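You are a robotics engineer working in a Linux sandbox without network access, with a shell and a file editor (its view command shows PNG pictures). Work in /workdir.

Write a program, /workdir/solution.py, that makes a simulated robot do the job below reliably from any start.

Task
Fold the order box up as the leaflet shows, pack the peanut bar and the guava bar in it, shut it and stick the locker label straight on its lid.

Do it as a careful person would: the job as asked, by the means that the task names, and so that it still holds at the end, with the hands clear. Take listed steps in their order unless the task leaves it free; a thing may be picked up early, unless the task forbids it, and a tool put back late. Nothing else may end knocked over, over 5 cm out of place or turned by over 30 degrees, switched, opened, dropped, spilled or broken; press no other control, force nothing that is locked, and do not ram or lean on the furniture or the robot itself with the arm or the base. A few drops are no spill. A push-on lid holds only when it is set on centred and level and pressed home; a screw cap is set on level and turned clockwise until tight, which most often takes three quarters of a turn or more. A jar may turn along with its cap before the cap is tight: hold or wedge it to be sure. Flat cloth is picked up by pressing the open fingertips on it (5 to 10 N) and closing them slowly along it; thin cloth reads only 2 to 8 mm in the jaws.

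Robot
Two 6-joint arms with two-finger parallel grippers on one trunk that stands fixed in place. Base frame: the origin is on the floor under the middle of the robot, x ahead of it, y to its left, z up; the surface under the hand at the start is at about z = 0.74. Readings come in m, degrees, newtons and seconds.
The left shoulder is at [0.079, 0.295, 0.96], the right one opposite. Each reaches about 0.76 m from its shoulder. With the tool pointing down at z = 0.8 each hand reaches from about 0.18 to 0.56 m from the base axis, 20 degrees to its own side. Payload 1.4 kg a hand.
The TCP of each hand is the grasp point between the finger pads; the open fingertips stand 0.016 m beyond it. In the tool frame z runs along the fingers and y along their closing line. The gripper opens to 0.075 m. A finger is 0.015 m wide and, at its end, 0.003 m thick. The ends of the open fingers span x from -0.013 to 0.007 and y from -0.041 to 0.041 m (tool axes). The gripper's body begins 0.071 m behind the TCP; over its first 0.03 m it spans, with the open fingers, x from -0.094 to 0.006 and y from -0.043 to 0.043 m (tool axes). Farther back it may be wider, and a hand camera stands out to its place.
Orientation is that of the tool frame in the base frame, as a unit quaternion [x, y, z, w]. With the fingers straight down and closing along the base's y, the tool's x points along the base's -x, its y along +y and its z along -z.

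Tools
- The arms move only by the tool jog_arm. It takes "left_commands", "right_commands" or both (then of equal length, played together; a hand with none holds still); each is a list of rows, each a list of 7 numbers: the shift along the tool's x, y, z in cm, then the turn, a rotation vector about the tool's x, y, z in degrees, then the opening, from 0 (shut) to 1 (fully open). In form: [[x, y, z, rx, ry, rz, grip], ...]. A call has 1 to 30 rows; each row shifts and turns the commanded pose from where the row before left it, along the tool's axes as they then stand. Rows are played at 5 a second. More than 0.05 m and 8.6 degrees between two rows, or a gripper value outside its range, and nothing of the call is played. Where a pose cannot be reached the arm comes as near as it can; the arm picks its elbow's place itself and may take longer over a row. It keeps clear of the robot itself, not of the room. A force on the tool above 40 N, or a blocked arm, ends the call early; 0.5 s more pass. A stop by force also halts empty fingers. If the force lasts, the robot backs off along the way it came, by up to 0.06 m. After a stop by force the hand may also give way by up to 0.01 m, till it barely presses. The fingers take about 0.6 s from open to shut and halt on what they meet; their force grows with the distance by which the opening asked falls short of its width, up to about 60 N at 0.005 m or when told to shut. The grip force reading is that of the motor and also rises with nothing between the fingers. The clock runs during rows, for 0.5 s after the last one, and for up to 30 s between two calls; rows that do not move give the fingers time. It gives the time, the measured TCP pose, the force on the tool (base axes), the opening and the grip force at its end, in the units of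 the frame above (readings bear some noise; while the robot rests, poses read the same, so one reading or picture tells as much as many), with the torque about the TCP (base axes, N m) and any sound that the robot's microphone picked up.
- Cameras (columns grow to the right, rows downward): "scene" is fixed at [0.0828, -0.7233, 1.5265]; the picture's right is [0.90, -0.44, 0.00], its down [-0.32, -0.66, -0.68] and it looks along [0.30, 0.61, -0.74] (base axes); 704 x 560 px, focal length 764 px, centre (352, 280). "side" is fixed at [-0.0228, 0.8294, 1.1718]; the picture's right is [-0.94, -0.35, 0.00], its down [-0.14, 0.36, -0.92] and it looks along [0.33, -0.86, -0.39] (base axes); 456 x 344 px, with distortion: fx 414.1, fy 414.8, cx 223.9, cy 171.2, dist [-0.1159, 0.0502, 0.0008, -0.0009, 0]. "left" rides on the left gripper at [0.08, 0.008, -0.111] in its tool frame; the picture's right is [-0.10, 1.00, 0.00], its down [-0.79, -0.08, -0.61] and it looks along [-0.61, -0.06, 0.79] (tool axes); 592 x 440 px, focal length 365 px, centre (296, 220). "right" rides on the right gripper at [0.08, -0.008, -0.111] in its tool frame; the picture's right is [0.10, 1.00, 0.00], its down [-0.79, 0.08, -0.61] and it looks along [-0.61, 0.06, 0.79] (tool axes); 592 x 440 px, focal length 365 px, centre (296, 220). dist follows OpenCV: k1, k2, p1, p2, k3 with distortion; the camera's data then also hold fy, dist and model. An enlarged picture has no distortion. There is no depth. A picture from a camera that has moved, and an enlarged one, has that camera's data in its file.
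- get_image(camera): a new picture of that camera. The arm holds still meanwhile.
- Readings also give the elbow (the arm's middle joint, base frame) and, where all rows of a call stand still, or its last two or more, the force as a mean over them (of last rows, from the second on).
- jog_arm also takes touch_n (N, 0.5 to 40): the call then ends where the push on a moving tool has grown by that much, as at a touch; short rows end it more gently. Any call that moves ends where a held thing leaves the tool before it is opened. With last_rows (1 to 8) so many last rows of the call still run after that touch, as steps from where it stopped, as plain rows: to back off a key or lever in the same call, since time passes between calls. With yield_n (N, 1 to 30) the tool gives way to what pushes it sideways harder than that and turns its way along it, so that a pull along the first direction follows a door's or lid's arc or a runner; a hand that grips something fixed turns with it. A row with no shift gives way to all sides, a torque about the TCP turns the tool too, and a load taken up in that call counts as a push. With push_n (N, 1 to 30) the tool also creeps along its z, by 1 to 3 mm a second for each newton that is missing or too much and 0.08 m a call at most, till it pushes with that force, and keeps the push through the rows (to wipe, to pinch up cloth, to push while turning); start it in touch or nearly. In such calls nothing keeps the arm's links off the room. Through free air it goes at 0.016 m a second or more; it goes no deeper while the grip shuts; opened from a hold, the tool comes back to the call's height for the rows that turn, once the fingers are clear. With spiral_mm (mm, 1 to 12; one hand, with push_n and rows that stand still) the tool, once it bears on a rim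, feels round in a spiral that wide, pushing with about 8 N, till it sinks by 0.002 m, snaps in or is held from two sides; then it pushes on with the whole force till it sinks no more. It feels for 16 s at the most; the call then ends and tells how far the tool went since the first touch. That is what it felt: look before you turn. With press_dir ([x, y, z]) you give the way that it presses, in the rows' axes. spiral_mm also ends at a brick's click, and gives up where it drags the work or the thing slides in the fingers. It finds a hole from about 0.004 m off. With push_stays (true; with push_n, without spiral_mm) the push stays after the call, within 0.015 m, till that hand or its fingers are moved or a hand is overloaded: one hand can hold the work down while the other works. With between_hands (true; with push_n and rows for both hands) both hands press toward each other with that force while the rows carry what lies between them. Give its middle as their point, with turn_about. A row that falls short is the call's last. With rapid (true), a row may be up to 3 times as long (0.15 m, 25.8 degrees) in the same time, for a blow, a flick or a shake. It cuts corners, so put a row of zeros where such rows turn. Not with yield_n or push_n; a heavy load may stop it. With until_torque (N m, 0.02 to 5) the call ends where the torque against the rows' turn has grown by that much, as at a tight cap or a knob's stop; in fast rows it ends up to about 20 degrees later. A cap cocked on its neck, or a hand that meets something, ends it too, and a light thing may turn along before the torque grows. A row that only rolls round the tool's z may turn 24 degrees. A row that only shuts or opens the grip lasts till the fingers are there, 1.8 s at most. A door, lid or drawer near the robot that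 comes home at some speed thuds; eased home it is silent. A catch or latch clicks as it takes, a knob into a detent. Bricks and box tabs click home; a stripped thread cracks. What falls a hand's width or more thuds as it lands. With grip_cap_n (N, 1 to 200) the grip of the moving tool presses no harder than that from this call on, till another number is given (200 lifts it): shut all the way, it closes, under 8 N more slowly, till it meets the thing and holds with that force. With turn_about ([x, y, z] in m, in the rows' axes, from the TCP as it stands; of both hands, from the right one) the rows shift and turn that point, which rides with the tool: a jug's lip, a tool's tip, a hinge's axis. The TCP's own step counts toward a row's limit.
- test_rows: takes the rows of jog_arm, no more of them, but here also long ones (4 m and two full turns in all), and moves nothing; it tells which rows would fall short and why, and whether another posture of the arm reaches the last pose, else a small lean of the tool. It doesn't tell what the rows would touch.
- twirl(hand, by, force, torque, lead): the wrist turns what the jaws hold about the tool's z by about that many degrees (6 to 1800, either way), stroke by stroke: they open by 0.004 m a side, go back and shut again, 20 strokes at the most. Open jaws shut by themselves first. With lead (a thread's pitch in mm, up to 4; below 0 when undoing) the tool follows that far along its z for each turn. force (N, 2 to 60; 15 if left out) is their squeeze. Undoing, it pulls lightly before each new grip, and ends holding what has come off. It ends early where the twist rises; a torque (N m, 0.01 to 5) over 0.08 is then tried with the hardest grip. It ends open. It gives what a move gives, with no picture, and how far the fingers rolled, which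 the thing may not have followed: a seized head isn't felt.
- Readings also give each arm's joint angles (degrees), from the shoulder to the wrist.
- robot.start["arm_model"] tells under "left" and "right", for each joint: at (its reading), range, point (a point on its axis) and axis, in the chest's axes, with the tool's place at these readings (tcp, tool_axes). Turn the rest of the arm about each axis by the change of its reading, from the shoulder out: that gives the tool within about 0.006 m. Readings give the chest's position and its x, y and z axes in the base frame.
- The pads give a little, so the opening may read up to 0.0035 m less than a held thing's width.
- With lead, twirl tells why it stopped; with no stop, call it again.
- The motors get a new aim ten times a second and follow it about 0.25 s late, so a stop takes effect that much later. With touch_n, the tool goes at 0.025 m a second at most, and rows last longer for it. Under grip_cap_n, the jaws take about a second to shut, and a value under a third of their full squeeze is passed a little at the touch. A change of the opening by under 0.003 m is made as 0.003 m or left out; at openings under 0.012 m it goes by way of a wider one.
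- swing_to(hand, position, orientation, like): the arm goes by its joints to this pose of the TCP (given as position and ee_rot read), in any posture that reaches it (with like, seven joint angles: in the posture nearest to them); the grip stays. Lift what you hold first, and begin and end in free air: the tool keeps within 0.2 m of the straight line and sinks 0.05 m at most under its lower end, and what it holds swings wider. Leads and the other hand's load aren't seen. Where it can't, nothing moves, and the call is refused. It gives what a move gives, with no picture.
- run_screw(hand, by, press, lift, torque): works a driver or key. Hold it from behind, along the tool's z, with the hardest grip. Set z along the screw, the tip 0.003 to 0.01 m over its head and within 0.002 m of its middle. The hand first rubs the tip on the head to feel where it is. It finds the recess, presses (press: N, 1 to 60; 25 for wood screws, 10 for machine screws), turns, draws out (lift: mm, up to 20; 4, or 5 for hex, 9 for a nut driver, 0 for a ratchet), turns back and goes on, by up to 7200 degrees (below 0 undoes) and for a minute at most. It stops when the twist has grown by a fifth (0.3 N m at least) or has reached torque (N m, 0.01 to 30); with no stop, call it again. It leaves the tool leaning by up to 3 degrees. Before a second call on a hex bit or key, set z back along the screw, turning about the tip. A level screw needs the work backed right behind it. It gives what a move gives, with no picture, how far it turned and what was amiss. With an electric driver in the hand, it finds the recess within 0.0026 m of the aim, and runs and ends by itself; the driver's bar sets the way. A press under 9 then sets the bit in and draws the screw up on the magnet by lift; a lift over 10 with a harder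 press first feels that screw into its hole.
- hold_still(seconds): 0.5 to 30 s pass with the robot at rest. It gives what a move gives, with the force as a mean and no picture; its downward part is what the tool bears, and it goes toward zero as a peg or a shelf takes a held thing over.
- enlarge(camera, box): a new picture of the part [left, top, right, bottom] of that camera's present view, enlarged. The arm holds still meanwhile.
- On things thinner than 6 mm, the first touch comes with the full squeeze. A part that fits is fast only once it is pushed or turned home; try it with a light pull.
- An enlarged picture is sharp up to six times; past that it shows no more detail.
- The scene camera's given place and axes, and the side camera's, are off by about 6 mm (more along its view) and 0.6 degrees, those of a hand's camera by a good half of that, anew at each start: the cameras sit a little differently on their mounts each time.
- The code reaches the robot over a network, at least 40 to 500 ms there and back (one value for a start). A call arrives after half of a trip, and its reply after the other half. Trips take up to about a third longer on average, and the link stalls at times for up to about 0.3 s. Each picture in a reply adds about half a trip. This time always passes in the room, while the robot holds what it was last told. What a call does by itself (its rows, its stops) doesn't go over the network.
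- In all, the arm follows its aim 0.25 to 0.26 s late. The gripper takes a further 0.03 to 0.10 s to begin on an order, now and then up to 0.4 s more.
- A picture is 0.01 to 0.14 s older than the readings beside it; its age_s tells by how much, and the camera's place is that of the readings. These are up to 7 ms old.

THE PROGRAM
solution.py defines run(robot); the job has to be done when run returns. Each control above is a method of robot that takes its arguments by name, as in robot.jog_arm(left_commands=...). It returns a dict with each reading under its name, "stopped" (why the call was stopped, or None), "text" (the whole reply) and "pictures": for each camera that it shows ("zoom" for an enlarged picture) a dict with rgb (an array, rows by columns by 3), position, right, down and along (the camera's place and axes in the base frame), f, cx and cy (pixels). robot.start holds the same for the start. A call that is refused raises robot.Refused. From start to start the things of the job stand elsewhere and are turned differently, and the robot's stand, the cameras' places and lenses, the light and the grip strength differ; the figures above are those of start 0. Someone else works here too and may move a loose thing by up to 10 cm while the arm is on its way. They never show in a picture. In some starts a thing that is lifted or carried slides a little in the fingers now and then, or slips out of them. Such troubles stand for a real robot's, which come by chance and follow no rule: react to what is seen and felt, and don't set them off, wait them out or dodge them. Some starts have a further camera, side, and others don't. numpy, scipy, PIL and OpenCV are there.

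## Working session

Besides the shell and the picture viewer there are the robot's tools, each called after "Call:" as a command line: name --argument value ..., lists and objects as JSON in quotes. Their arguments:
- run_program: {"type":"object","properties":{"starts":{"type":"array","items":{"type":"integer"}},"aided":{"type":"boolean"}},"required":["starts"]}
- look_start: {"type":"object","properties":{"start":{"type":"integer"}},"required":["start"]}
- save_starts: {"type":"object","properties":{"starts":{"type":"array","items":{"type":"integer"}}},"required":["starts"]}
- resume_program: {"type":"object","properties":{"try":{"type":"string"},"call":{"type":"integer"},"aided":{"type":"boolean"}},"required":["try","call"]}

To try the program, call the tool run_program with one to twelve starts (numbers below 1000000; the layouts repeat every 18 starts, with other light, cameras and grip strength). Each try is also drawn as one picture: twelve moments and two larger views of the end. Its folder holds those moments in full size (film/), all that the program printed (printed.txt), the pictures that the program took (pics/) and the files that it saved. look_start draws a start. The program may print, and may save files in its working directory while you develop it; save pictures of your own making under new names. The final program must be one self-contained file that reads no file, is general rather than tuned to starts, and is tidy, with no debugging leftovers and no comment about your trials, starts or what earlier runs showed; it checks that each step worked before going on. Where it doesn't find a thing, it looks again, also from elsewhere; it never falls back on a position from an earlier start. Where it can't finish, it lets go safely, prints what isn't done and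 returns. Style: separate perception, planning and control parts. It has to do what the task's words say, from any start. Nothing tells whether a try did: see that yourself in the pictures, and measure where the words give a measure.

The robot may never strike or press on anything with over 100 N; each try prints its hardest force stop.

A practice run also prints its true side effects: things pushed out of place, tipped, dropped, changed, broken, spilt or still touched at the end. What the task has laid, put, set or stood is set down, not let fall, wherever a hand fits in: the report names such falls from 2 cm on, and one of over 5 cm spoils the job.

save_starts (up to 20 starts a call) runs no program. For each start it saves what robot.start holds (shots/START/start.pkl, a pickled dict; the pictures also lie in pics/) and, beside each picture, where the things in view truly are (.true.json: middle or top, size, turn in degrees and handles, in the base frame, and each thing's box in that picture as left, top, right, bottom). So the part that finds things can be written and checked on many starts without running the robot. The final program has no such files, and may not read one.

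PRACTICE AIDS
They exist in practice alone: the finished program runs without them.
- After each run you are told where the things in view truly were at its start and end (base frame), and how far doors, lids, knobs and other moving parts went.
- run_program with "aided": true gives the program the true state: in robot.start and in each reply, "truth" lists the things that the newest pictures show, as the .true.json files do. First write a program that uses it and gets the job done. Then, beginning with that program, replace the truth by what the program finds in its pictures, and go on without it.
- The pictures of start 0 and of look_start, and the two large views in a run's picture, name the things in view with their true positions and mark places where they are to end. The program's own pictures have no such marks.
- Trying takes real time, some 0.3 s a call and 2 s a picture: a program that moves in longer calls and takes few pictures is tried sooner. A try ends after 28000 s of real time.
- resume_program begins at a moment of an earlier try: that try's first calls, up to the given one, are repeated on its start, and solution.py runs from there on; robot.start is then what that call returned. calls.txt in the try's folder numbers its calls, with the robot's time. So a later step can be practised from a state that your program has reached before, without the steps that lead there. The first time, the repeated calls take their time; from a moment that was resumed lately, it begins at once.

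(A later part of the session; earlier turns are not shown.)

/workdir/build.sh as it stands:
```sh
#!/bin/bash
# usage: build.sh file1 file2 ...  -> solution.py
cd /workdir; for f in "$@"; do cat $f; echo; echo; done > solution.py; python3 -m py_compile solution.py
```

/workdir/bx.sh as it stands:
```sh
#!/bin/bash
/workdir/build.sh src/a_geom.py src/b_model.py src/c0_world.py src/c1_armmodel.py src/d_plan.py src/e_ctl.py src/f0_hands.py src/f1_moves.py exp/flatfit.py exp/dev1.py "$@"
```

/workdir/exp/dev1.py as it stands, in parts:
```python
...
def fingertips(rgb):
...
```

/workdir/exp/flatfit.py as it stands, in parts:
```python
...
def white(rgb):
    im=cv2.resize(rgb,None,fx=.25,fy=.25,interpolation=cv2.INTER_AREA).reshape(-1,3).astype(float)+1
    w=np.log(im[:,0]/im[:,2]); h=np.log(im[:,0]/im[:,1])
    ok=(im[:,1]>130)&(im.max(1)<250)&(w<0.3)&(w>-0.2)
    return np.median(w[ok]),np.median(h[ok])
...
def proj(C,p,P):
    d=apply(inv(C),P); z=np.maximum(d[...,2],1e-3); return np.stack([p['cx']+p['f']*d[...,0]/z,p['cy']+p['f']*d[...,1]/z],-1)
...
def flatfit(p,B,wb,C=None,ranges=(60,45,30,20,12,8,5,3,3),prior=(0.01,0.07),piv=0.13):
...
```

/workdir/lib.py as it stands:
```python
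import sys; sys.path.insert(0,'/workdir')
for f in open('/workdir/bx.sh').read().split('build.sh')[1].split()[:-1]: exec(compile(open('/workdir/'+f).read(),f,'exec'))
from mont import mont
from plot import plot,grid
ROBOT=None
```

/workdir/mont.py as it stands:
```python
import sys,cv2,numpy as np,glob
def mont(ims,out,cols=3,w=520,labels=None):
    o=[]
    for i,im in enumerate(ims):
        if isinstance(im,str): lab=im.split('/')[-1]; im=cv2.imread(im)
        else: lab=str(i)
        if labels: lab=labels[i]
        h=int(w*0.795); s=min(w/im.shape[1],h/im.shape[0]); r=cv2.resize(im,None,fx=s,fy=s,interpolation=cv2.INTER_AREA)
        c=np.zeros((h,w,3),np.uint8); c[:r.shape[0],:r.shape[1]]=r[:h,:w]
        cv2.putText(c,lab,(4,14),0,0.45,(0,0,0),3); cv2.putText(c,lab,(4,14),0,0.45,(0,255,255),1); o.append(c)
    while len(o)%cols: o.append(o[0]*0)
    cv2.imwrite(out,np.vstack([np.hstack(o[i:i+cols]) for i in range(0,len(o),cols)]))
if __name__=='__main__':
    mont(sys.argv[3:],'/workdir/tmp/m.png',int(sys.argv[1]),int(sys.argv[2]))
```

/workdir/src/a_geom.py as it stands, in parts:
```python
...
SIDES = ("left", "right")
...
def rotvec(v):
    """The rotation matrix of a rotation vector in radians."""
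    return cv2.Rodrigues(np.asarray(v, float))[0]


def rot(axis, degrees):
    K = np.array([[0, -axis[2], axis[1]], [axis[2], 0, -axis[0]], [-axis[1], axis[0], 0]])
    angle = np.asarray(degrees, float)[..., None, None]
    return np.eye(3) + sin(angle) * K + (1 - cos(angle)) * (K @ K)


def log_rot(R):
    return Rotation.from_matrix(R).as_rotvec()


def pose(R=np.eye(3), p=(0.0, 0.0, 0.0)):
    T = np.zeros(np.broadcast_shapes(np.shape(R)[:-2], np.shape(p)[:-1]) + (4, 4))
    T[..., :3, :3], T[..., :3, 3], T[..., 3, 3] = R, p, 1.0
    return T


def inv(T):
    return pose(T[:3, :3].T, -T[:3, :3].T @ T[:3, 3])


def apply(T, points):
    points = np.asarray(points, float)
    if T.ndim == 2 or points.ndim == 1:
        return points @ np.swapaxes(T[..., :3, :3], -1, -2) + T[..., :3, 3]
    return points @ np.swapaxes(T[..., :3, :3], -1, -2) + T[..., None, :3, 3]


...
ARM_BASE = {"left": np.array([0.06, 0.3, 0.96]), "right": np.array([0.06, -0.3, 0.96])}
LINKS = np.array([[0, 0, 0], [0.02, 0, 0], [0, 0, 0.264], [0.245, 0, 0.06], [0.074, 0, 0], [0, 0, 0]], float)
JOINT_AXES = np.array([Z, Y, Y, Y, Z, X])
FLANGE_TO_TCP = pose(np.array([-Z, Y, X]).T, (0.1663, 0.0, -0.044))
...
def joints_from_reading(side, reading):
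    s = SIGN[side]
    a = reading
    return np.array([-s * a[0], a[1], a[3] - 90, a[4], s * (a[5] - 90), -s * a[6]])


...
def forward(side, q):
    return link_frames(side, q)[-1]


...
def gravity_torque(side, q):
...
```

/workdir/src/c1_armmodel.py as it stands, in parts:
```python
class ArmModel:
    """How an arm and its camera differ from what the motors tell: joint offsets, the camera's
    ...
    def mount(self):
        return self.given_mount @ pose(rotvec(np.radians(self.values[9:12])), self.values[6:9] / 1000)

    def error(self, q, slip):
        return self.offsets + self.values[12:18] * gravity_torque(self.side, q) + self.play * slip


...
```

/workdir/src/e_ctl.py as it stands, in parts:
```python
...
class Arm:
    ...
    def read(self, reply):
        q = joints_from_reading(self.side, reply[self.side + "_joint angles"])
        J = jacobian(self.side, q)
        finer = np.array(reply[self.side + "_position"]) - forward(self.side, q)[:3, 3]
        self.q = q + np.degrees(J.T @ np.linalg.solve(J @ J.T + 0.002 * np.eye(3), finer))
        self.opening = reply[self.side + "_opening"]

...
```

```bash
cd /workdir && cat > tmp/cal2.py <<'E'
exec(open('/workdir/lib.py').read())
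out={}
for run in ['045_start4','045_start23','045_start47']:
    L=pickle.load(open(f'/workdir/runs/{run}/log.pkl','rb')); PV=pose(p=[0,0,.13]); obs=[]; last=None
    wb={k:np.median([white(p['rgb']) for p in L['log'] if p['cam']==k][:8],0) for k in SIDES}
    for p in L['log']:
        k=p['cam']
        if k not in SIDES: continue
        T=p['truth']; b=T['order box']; 
        key=(tuple(np.round(b['centre'],3)),b['yaw'])
        if key!=last: print(run,p['n'],b['n'],k,b['centre'],b['yaw'],np.round(p['arms'][k]['tip'][:3,3],3)); last=key
        B=pose(rot(Z,b['yaw']+90),[*b['centre'][:2],.7415])
        m=ArmModel(k,L['models'][k]['given_mount']); m.values=L['models'][k]['values']; a=p['arms'][k]
        f=flatfit(p,B,wb[k],C=forward(k,a['q']+m.error(a['q'],a['slip']))@m.mount)
        if f['inl']>50 and np.median(abs(f['r']))<.3 and b['n']==p['n']: obs.append(dict(k=k,a=a,M=inv(B)@f['C']@PV,cov=f['cov'],B=B,tag=p['tag'],n=p['n'],inl=f['inl']))
    tips={k:fingertips(np.median([p['rgb'] for p in L['log'] if p['cam']==k][:12],0)) for k in SIDES}
    out[run]=dict(obs=obs,tips=tips,models=L['models'],K={p['cam']:{x:p[x] for x in('f','cx','cy')} for p in L['log']}); print(len(obs))
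pickle.dump(out,open('/workdir/tmp/cal2.pkl','wb'))
E
python3 tmp/cal2.py
```

```text
045_start4 4 4 left [0.365, 0.065, 0.741] -96.0 [0.379 0.182 0.91 ]
045_start4 170 170 right [0.372, 0.067, 0.742] -93.0 [ 0.465 -0.031  0.785]
045_start4 172 172 right [0.372, 0.066, 0.742] -93.0 [0.415 0.065 0.862]
84
045_start23 4 4 left [0.343, 0.112, 0.741] -90.0 [0.343 0.232 0.911]
045_start23 182 182 right [0.349, 0.115, 0.742] -87.0 [0.454 0.027 0.781]
84
045_start47 4 4 left [0.448, 0.087, 0.741] -124.0 [0.517 0.182 0.821]
045_start47 69 69 left [0.452, 0.086, 0.742] -125.0 [0.59  0.194 0.78 ]
045_start47 125 125 right [0.453, 0.085, 0.742] -124.0 [ 0.489 -0.047  0.777]
84
```

```bash
cd /workdir && cat > tmp/cal3.py <<'E'
exec(open('/workdir/lib.py').read())
out=pickle.load(open('/workdir/tmp/cal2.pkl','rb')); PV=pose(p=[0,0,.13])
def fit(o,sel,boxsig=(.5,.5,.3,.2),extra=None,ne=0,es=1):
    obs=[x for x in o['obs'] if np.allclose(x['B'],o['obs'][0]['B'])]; ms={k:ArmModel(k,o['models'][k]['given_mount']) for k in SIDES}; B=obs[0]['B']
    for x in obs: x['g']=gravity_torque(x['k'],x['a']['q']); x['W']=np.linalg.cholesky(np.linalg.inv(x['cov']+np.diag([.0004**2]*3+[.0015**2]*3))).T
    def errs(x,S):
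        Bx=B@pose(rot(Z,x[50]),(x[48]/1e3,x[49]/1e3,x[51]/1e3)); E=[];Wt=[];Tp=[]
        for i,k in enumerate(SIDES):
            s=[y for y in S if y['k']==k]; m=ms[k]; m.values=v=x[24*i:24*i+24]; q=np.array([y['a']['q'] for y in s])
            qq=q+v[:6]+v[12:18]*np.array([y['g'] for y in s])+v[18:]*np.array([y['a']['slip'] for y in s])
            T=extra(k,qq,x[52+ne*i:52+ne*i+ne]) if extra else forward(k,qq)
            Mi=np.array([inv(Bx@y['M']) for y in s]); D=Mi@T@m.mount@PV; E.append(np.c_[D[:,:3,3],log_rot(D[:,:3,:3])]); Wt+=[y['W'] for y in s]
            tp=apply(inv(m.mount@PV),[0,0,.016]); Tp.append(apply(D,tp)-tp)
        return np.vstack(E),np.array(Wt),np.vstack(Tp)
    S=[y for y in obs if sel(y)]
    def res(x):
        E,W,_=errs(x,S); r=[x[48:52]/boxsig,x[52:]/np.resize(es,2*ne)]
        for k in SIDES: m=ms[k]; r+=[(m.values-m.USUAL)/m.SPREAD,(proj(m.mount,o['K'][k],np.array([[.0068,-.0388,.0135],[.0068,.0388,.0135]]))-o['tips'][k]).ravel()/.5]
        return np.concatenate(r+[np.einsum('nij,nj->ni',W,E).ravel()])
    r=least_squares(res,np.r_[ArmModel.USUAL,ArmModel.USUAL,np.zeros(4+2*ne)],max_nfev=6); r=least_squares(res,r.x,loss='cauchy',f_scale=2,max_nfev=15)
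    E,W,Tp=errs(r.x,obs); e=np.linalg.norm(Tp,axis=1)*1e3
    print(len(S),'cost %.0f'%r.cost,'tip err med/90/max',np.round(np.percentile(e,[50,90,100]),1),'rot',np.round(np.degrees(np.percentile(np.linalg.norm(E[:,3:],axis=1),[50,90])),2),'box',np.round(r.x[48:52],1))
    return r.x
if __name__=='__main__':
  for run,o in out.items():
    print(run)
    for sel in (lambda y:not y['tag'],lambda y:y['tag'] and y['n']%10<2,lambda y:True):
        x=fit(o,sel); print('   ',np.round(x[:12],1),np.round(x[24:36],1))
    print(np.round(x[12:24],2),np.round(x[36:48],2))
E
python3 tmp/cal3.py
```

```text
045_start4
16 cost 91 tip err med/90/max [1.7 3.3 5.9] rot [0.48 0.97] box [ 0.2 13.3  2.2  0. ]
    [ 1.9 -0.8  0.1  1.   1.4  1.7  1.4 -0.2 -0.9 -0.1 -0.1 -0. ] [ 2.1 -2.   0.  -4.7  0.1  2.3 -1.3 -3.4 -1.5  0.2  0.3 -0.1]
12 cost 89 tip err med/90/max [2.  4.  5.2] rot [0.59 1.08] box [-0.2 14.   2.  -0.1]
    [ 1.8 -0.9 -0.2  1.4  1.7  2.2  0.8  0.  -0.5 -0.   0.2 -0.2] [ 2.2 -1.2  0.5 -4.4  0.1  2.6 -0.9 -2.9 -1.4  0.4  0.2 -0.1]
77 cost 439 tip err med/90/max [1.4 2.5 4.8] rot [0.39 0.6 ] box [ 0.4 16.   2.4 -0.2]
    [ 2.3 -0.9  0.5  0.9  1.4  2.1  1.2 -0.2 -0.7 -0.1 -0.  -0. ] [ 2.2 -0.8 -0.8 -4.7  0.2  2.5 -1.3 -3.  -1.9  0.3  0.4 -0.3]
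[-0.    0.04  0.1   0.34  0.01  0.   -0.24 -0.09 -0.06  0.15  0.08  0.19] [-0.    0.06  0.23  0.37  0.26 -0.   -0.18 -0.06 -0.05  0.15  0.15  0.27]
045_start23
16 cost 92 tip err med/90/max [1.6 3.6 7. ] rot [0.48 1.04] box [ 7.1 -5.1 -0.9 -0.1]
    [-1.3 -1.5  0.1 -3.4  0.2  2.   0.2 -0.2 -3.1  0.3  0.1  0.1] [-0.2 -0.6 -0.6 -0.3 -3.3  0.4  3.4  0.5 -3.1 -0.1 -0.1  0. ]
13 cost 79 tip err med/90/max [2.  3.5 5. ] rot [0.52 0.91] box [ 5.8 -5.8 -0.7 -0.1]
    [-1.5 -1.2  0.2 -3.4  0.5  2.  -0.3 -0.3 -3.   0.2  0.4  0.1] [-0.2 -0.6  0.2 -0.6 -3.5  0.2  2.6  0.7 -3.9 -0.   0.2 -0. ]
83 cost 515 tip err med/90/max [1.3 2.7 4.1] rot [0.38 0.67] box [ 8.5 -4.9 -0.9 -1.9]
    [-1.2 -0.6 -0.5 -3.6  0.   2.3 -0.2 -0.4 -2.9  0.3  0.3  0.1] [-0.3  0.4 -0.7 -0.5 -3.4  0.4  2.7  0.8 -3.8 -0.   0.2 -0.2]
[ 0.    0.05  0.12  0.4   0.35 -0.   -0.21 -0.06 -0.04  0.13  0.06  0.15] [-0.    0.01  0.17  0.41 -0.39  0.   -0.25 -0.11 -0.04  0.12  0.06  0.2 ]
045_start47
13 cost 94 tip err med/90/max [1.9 4.  5.5] rot [0.45 0.75] box [ -4.5 -12.3  -0.7   0.1]
    [-0.1 -0.2 -1.   2.  -1.2 -2.6 -5.1 -2.6 -2.4  0.1 -0.6 -0.1] [-1.9  0.4 -0.6  4.7  1.  -3.6  2.9  6.9 -8.6 -0.2  0.2 -0.1]Traceback (most recent call last):
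  File "/workdir/tmp/cal3.py", line 28, in <module>
    x=fit(o,sel); print('   ',np.round(x[:12],1),np.round(x[24:36],1))
  File "/workdir/tmp/cal3.py", line 20, in fit
    r=least_squares(res,np.r_[ArmModel.USUAL,ArmModel.USUAL,np.zeros(4+2*ne)],max_nfev=6); r=least_squares(res,r.x,loss='cauchy',f_scale=2,max_nfev=15)
    return func(*args, **kwargs)
    vector_fun = VectorFunction(
        fun_wrapped,
    ...<6 lines>...
        workers=workers
    )
    self._update_fun()
    ~~~~~~~~~~~~~~~~^^
    self.f = self.fun_wrapped(xp_copy(self.x))
             ~~~~~~~~~~~~~~~~^^^^^^^^^^^^^^^^^
    return np.atleast_1d(self.fun(x))
                         ~~~~~~~~^^^
    return self.f(x, *self.args, **self.kwargs)
           ~~~~~~^^^^^^^^^^^^^^^^^^^^^^^^^^^^^^
  File "/workdir/tmp/cal3.py", line 17, in res
    E,W,_=errs(x,S); r=[x[48:52]/boxsig,x[52:]/np.resize(es,2*ne)]
          ~~~~^^^^^
  File "/workdir/tmp/cal3.py", line 10, in errs
    qq=q+v[:6]+v[12:18]*np.array([y['g'] for y in s])+v[18:]*np.array([y['a']['slip'] for y in s])
       ~^~~~~~
ValueError: operands could not be broadcast together with shapes (0,) (6,) 
```

```bash
cd /workdir && python3 - <<'E'
import pickle,numpy as np
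for s in (4,5,11):
    d=pickle.load(open(f'shots/{s}/start.pkl','rb')); print({k:v for k,v in d.items() if 'chest' in k}, [j['point'] for j in list(d['arm_model']['left'].values())[0][:1]] if isinstance(list(d['arm_model']['left'].values())[0],list) else '')
E
cat > tmp/cal4.py <<'E'
exec(open('/workdir/tmp/cal3.py').read().split("if __name__")[0])
def base(k,q,e): return pose(p=ARM_BASE[k]+e[:3]/1e3)@pose(rotvec(np.radians([e[3],e[4],0])))@pose(p=-ARM_BASE[k])@forward(k,q)
def full(k,q,e):
    T=pose(p=ARM_BASE[k]); e=e.reshape(6,-1)
    for i in range(6): T=T@pose(rotvec(np.radians(e[i,3:6])),LINKS[i]+e[i,:3]/1e3)@pose(rot(JOINT_AXES[i],q[:,i]*(1+e[i,6]/100)))
    return T@FLANGE_TO_TCP
for run,o in list(out.items())[:2]:
    print(run); sel=lambda y:True
    x=fit(o,sel,[.02]*4,base,5,[15,15,15,1,1]); print('   ',np.round(x[:12],1),np.round(x[24:36],1),np.round(x[52:],1))
    x=fit(o,sel,[.02]*4,full,42,[15,15,15,1,1,.1,1]+[2,2,2,.3,.3,.3,1]*5); print('   ',np.round(x[:12],1),np.round(x[24:36],1)); print(np.round(np.hstack(x[52:].reshape(2,6,7)),1)); print(np.round(x[12:24],2),np.round(x[36:48],2))
E
python3 tmp/cal4.py
```

```text
045_start4
77 cost 343 tip err med/90/max [1. 2. 5.] rot [0.32 0.54] box [ 0.  0.  0. -0.]
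    [ 0.   0.2  0.   1.1  1.4  2.1  1.3 -0.3 -0.7 -0.2 -0.1 -0. ] [-0.1  0.1 -0.8 -4.8  0.7  2.5 -1.  -3.2 -1.7  0.3  0.2 -0.1] [  6.   -3.5  -0.1  -0.3  -0.8 -18.6  -2.8   1.8  -0.3  -0.7]
77 cost 319 tip err med/90/max [0.9 1.9 5.3] rot [0.3  0.52] box [ 0.  0.  0. -0.]
    [ 0.2 -0.1  0.   1.3  1.3  2.2  1.2 -0.3 -1.1 -0.2 -0.  -0. ] [-0.1  0.2 -0.9 -4.8  0.6  2.3 -1.  -3.2 -1.9  0.2  0.2 -0.1]
[[  4.6  -3.3   0.3  -0.2  -0.8   0.   -0.1 -20.6  -4.3   3.4  -0.3  -0.8  -0.   -0.3]
 [ -0.5  -0.2   0.   -0.   -0.    0.    0.1   0.8   0.    0.1   0.1   0.   -0.   -0.1]
 [ -0.   -0.2   1.4   0.2   0.   -0.1   0.1   0.4   0.    0.6  -0.2  -0.    0.1   0.2]
 [  1.4  -0.2   0.4   0.1   0.   -0.2   0.1   1.2   0.    0.3  -0.   -0.    0.    0.2]
 [  1.1  -0.2   0.5  -0.2   0.    0.   -0.3   0.3   0.    0.    0.2  -0.    0.   -0.5]
 [  0.8   0.    0.5   0.   -0.2   0.    0.1   1.1   0.3   0.    0.   -0.1   0.    0.1]]
[-0.    0.05  0.13  0.44  0.24  0.   -0.25 -0.1  -0.06  0.15  0.11  0.14] [-0.    0.05  0.2   0.37  0.02 -0.   -0.18 -0.03 -0.04  0.11  0.15  0.23]
045_start23
83 cost 355 tip err med/90/max [1.  1.8 3.4] rot [0.28 0.49] box [ 0. -0. -0. -0.]
    [-0.1 -0.1 -0.7 -3.4 -0.   2.5 -0.2 -0.4 -3.2  0.2  0.3  0. ] [ 0.4  0.7  0.3 -0.7 -2.8  0.3  2.9  0.5 -3.9 -0.2  0.1 -0. ] [-12.3  -1.3   1.6   0.   -0.3  -1.5   3.2   1.8  -0.   -1.1]
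83 cost 324 tip err med/90/max [0.9 1.9 3.2] rot [0.25 0.48] box [ 0. -0. -0. -0.]
    [-0.  -0.6 -0.5 -2.9 -0.1  2.5 -0.1 -0.4 -3.6  0.2  0.3  0.1] [ 0.2  0.6  0.1 -0.6 -2.7  0.3  2.9  0.2 -3.9 -0.2  0.1 -0.1]
[[-14.   -0.1   3.3   0.1  -0.3  -0.   -0.5  -2.5   4.2   0.9   0.3  -1.3   0.    0.4]
 [ -0.7  -0.5   0.1  -0.   -0.   -0.   -0.2   0.8  -0.4   0.   -0.1   0.    0.    0.3]
 [ -0.   -0.5   1.2   0.2  -0.    0.   -0.2   0.2  -0.4   0.4   0.    0.    0.    0.2]
 [  2.9  -0.5   0.4   0.   -0.   -0.2  -0.5   0.   -0.4  -0.1  -0.1  -0.   -0.    0. ]
 [  1.9  -0.5   0.9  -0.1   0.   -0.   -0.5   0.1  -0.4  -0.1   0.2  -0.   -0.   -0.6]
 [  0.5  -0.2   0.9   0.   -0.2  -0.    0.1   0.7   0.4  -0.1   0.    0.2  -0.    0. ]]
[-0.    0.06  0.18  0.28 -0.    0.   -0.21 -0.05 -0.04  0.11  0.08  0.15] [-0.    0.04  0.13  0.34 -0.06  0.   -0.22 -0.1  -0.06  0.13  0.12  0.11]Traceback (most recent call last):
  File "<stdin>", line 3, in <module>
TypeError: 'float' object is not subscriptable
```

```bash
cd /workdir && python3 - <<'E'
exec(open('/workdir/lib.py').read())
for s in (0,4,5,11):
    d=pickle.load(open(f'shots/{s}/start.pkl','rb')); print({k:v for k,v in d.items() if 'chest' in k})
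    for k in SIDES: print('  ',np.round((np.array(d[k+'_position'])-forward(k,joints_from_reading(k,d[k+'_joint angles']))[:3,3])*1e3,1), d['arm_model'][k]['point'][:2] if 'point' in d['arm_model'][k] else list(d['arm_model'][k]))
E
```

```text
{'chest position': [0.0001, 0.0, 0.96], 'chest axes': [[1.0, -0.0002, 0.0], [0.0002, 1.0, 0.0], [0.0, 0.0, 1.0]]}
   [0.3 0.1 0.1] [[0.06, 0.3, -0.0409], [0.0794, 0.2953, 0.0]]
   [-0.1 -0.4  0.1] [[0.06, -0.3, -0.0409], [0.0771, -0.2897, 0.0]]
{'chest position': [-0.0, -0.0001, 0.9601], 'chest axes': [[1.0, -0.0002, 0.0], [0.0002, 1.0, 0.0], [0.0, 0.0, 1.0]]}
   [-0.   0.4  0.1] [[0.06, 0.3, -0.0409], [0.0798, 0.2969, 0.0]]
   [-0.3 -0.2 -0.1] [[0.06, -0.3, -0.0409], [0.0744, -0.2861, 0.0]]
{'chest position': [0.0001, -0.0001, 0.9601], 'chest axes': [[1.0, -0.0002, 0.0], [0.0002, 1.0, 0.0], [0.0, 0.0, 1.0]]}
   [-0.   0.3 -0. ] [[0.06, 0.3, -0.0409], [0.0797, 0.2965, 0.0]]
   [ 0.2 -0.1  0.4] [[0.06, -0.3, -0.0409], [0.0735, -0.2853, 0.0]]
{'chest position': [0.0002, -0.0002, 0.9599], 'chest axes': [[1.0, -0.0002, 0.0], [0.0002, 1.0, 0.0], [0.0, 0.0, 1.0]]}
   [0.4 0.2 0.4] [[0.06, 0.3, -0.0409], [0.0721, 0.3159, 0.0]]
   [-0.2  0.2  0.3] [[0.06, -0.3, -0.0409], [0.0739, -0.2856, 0.0]]
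```

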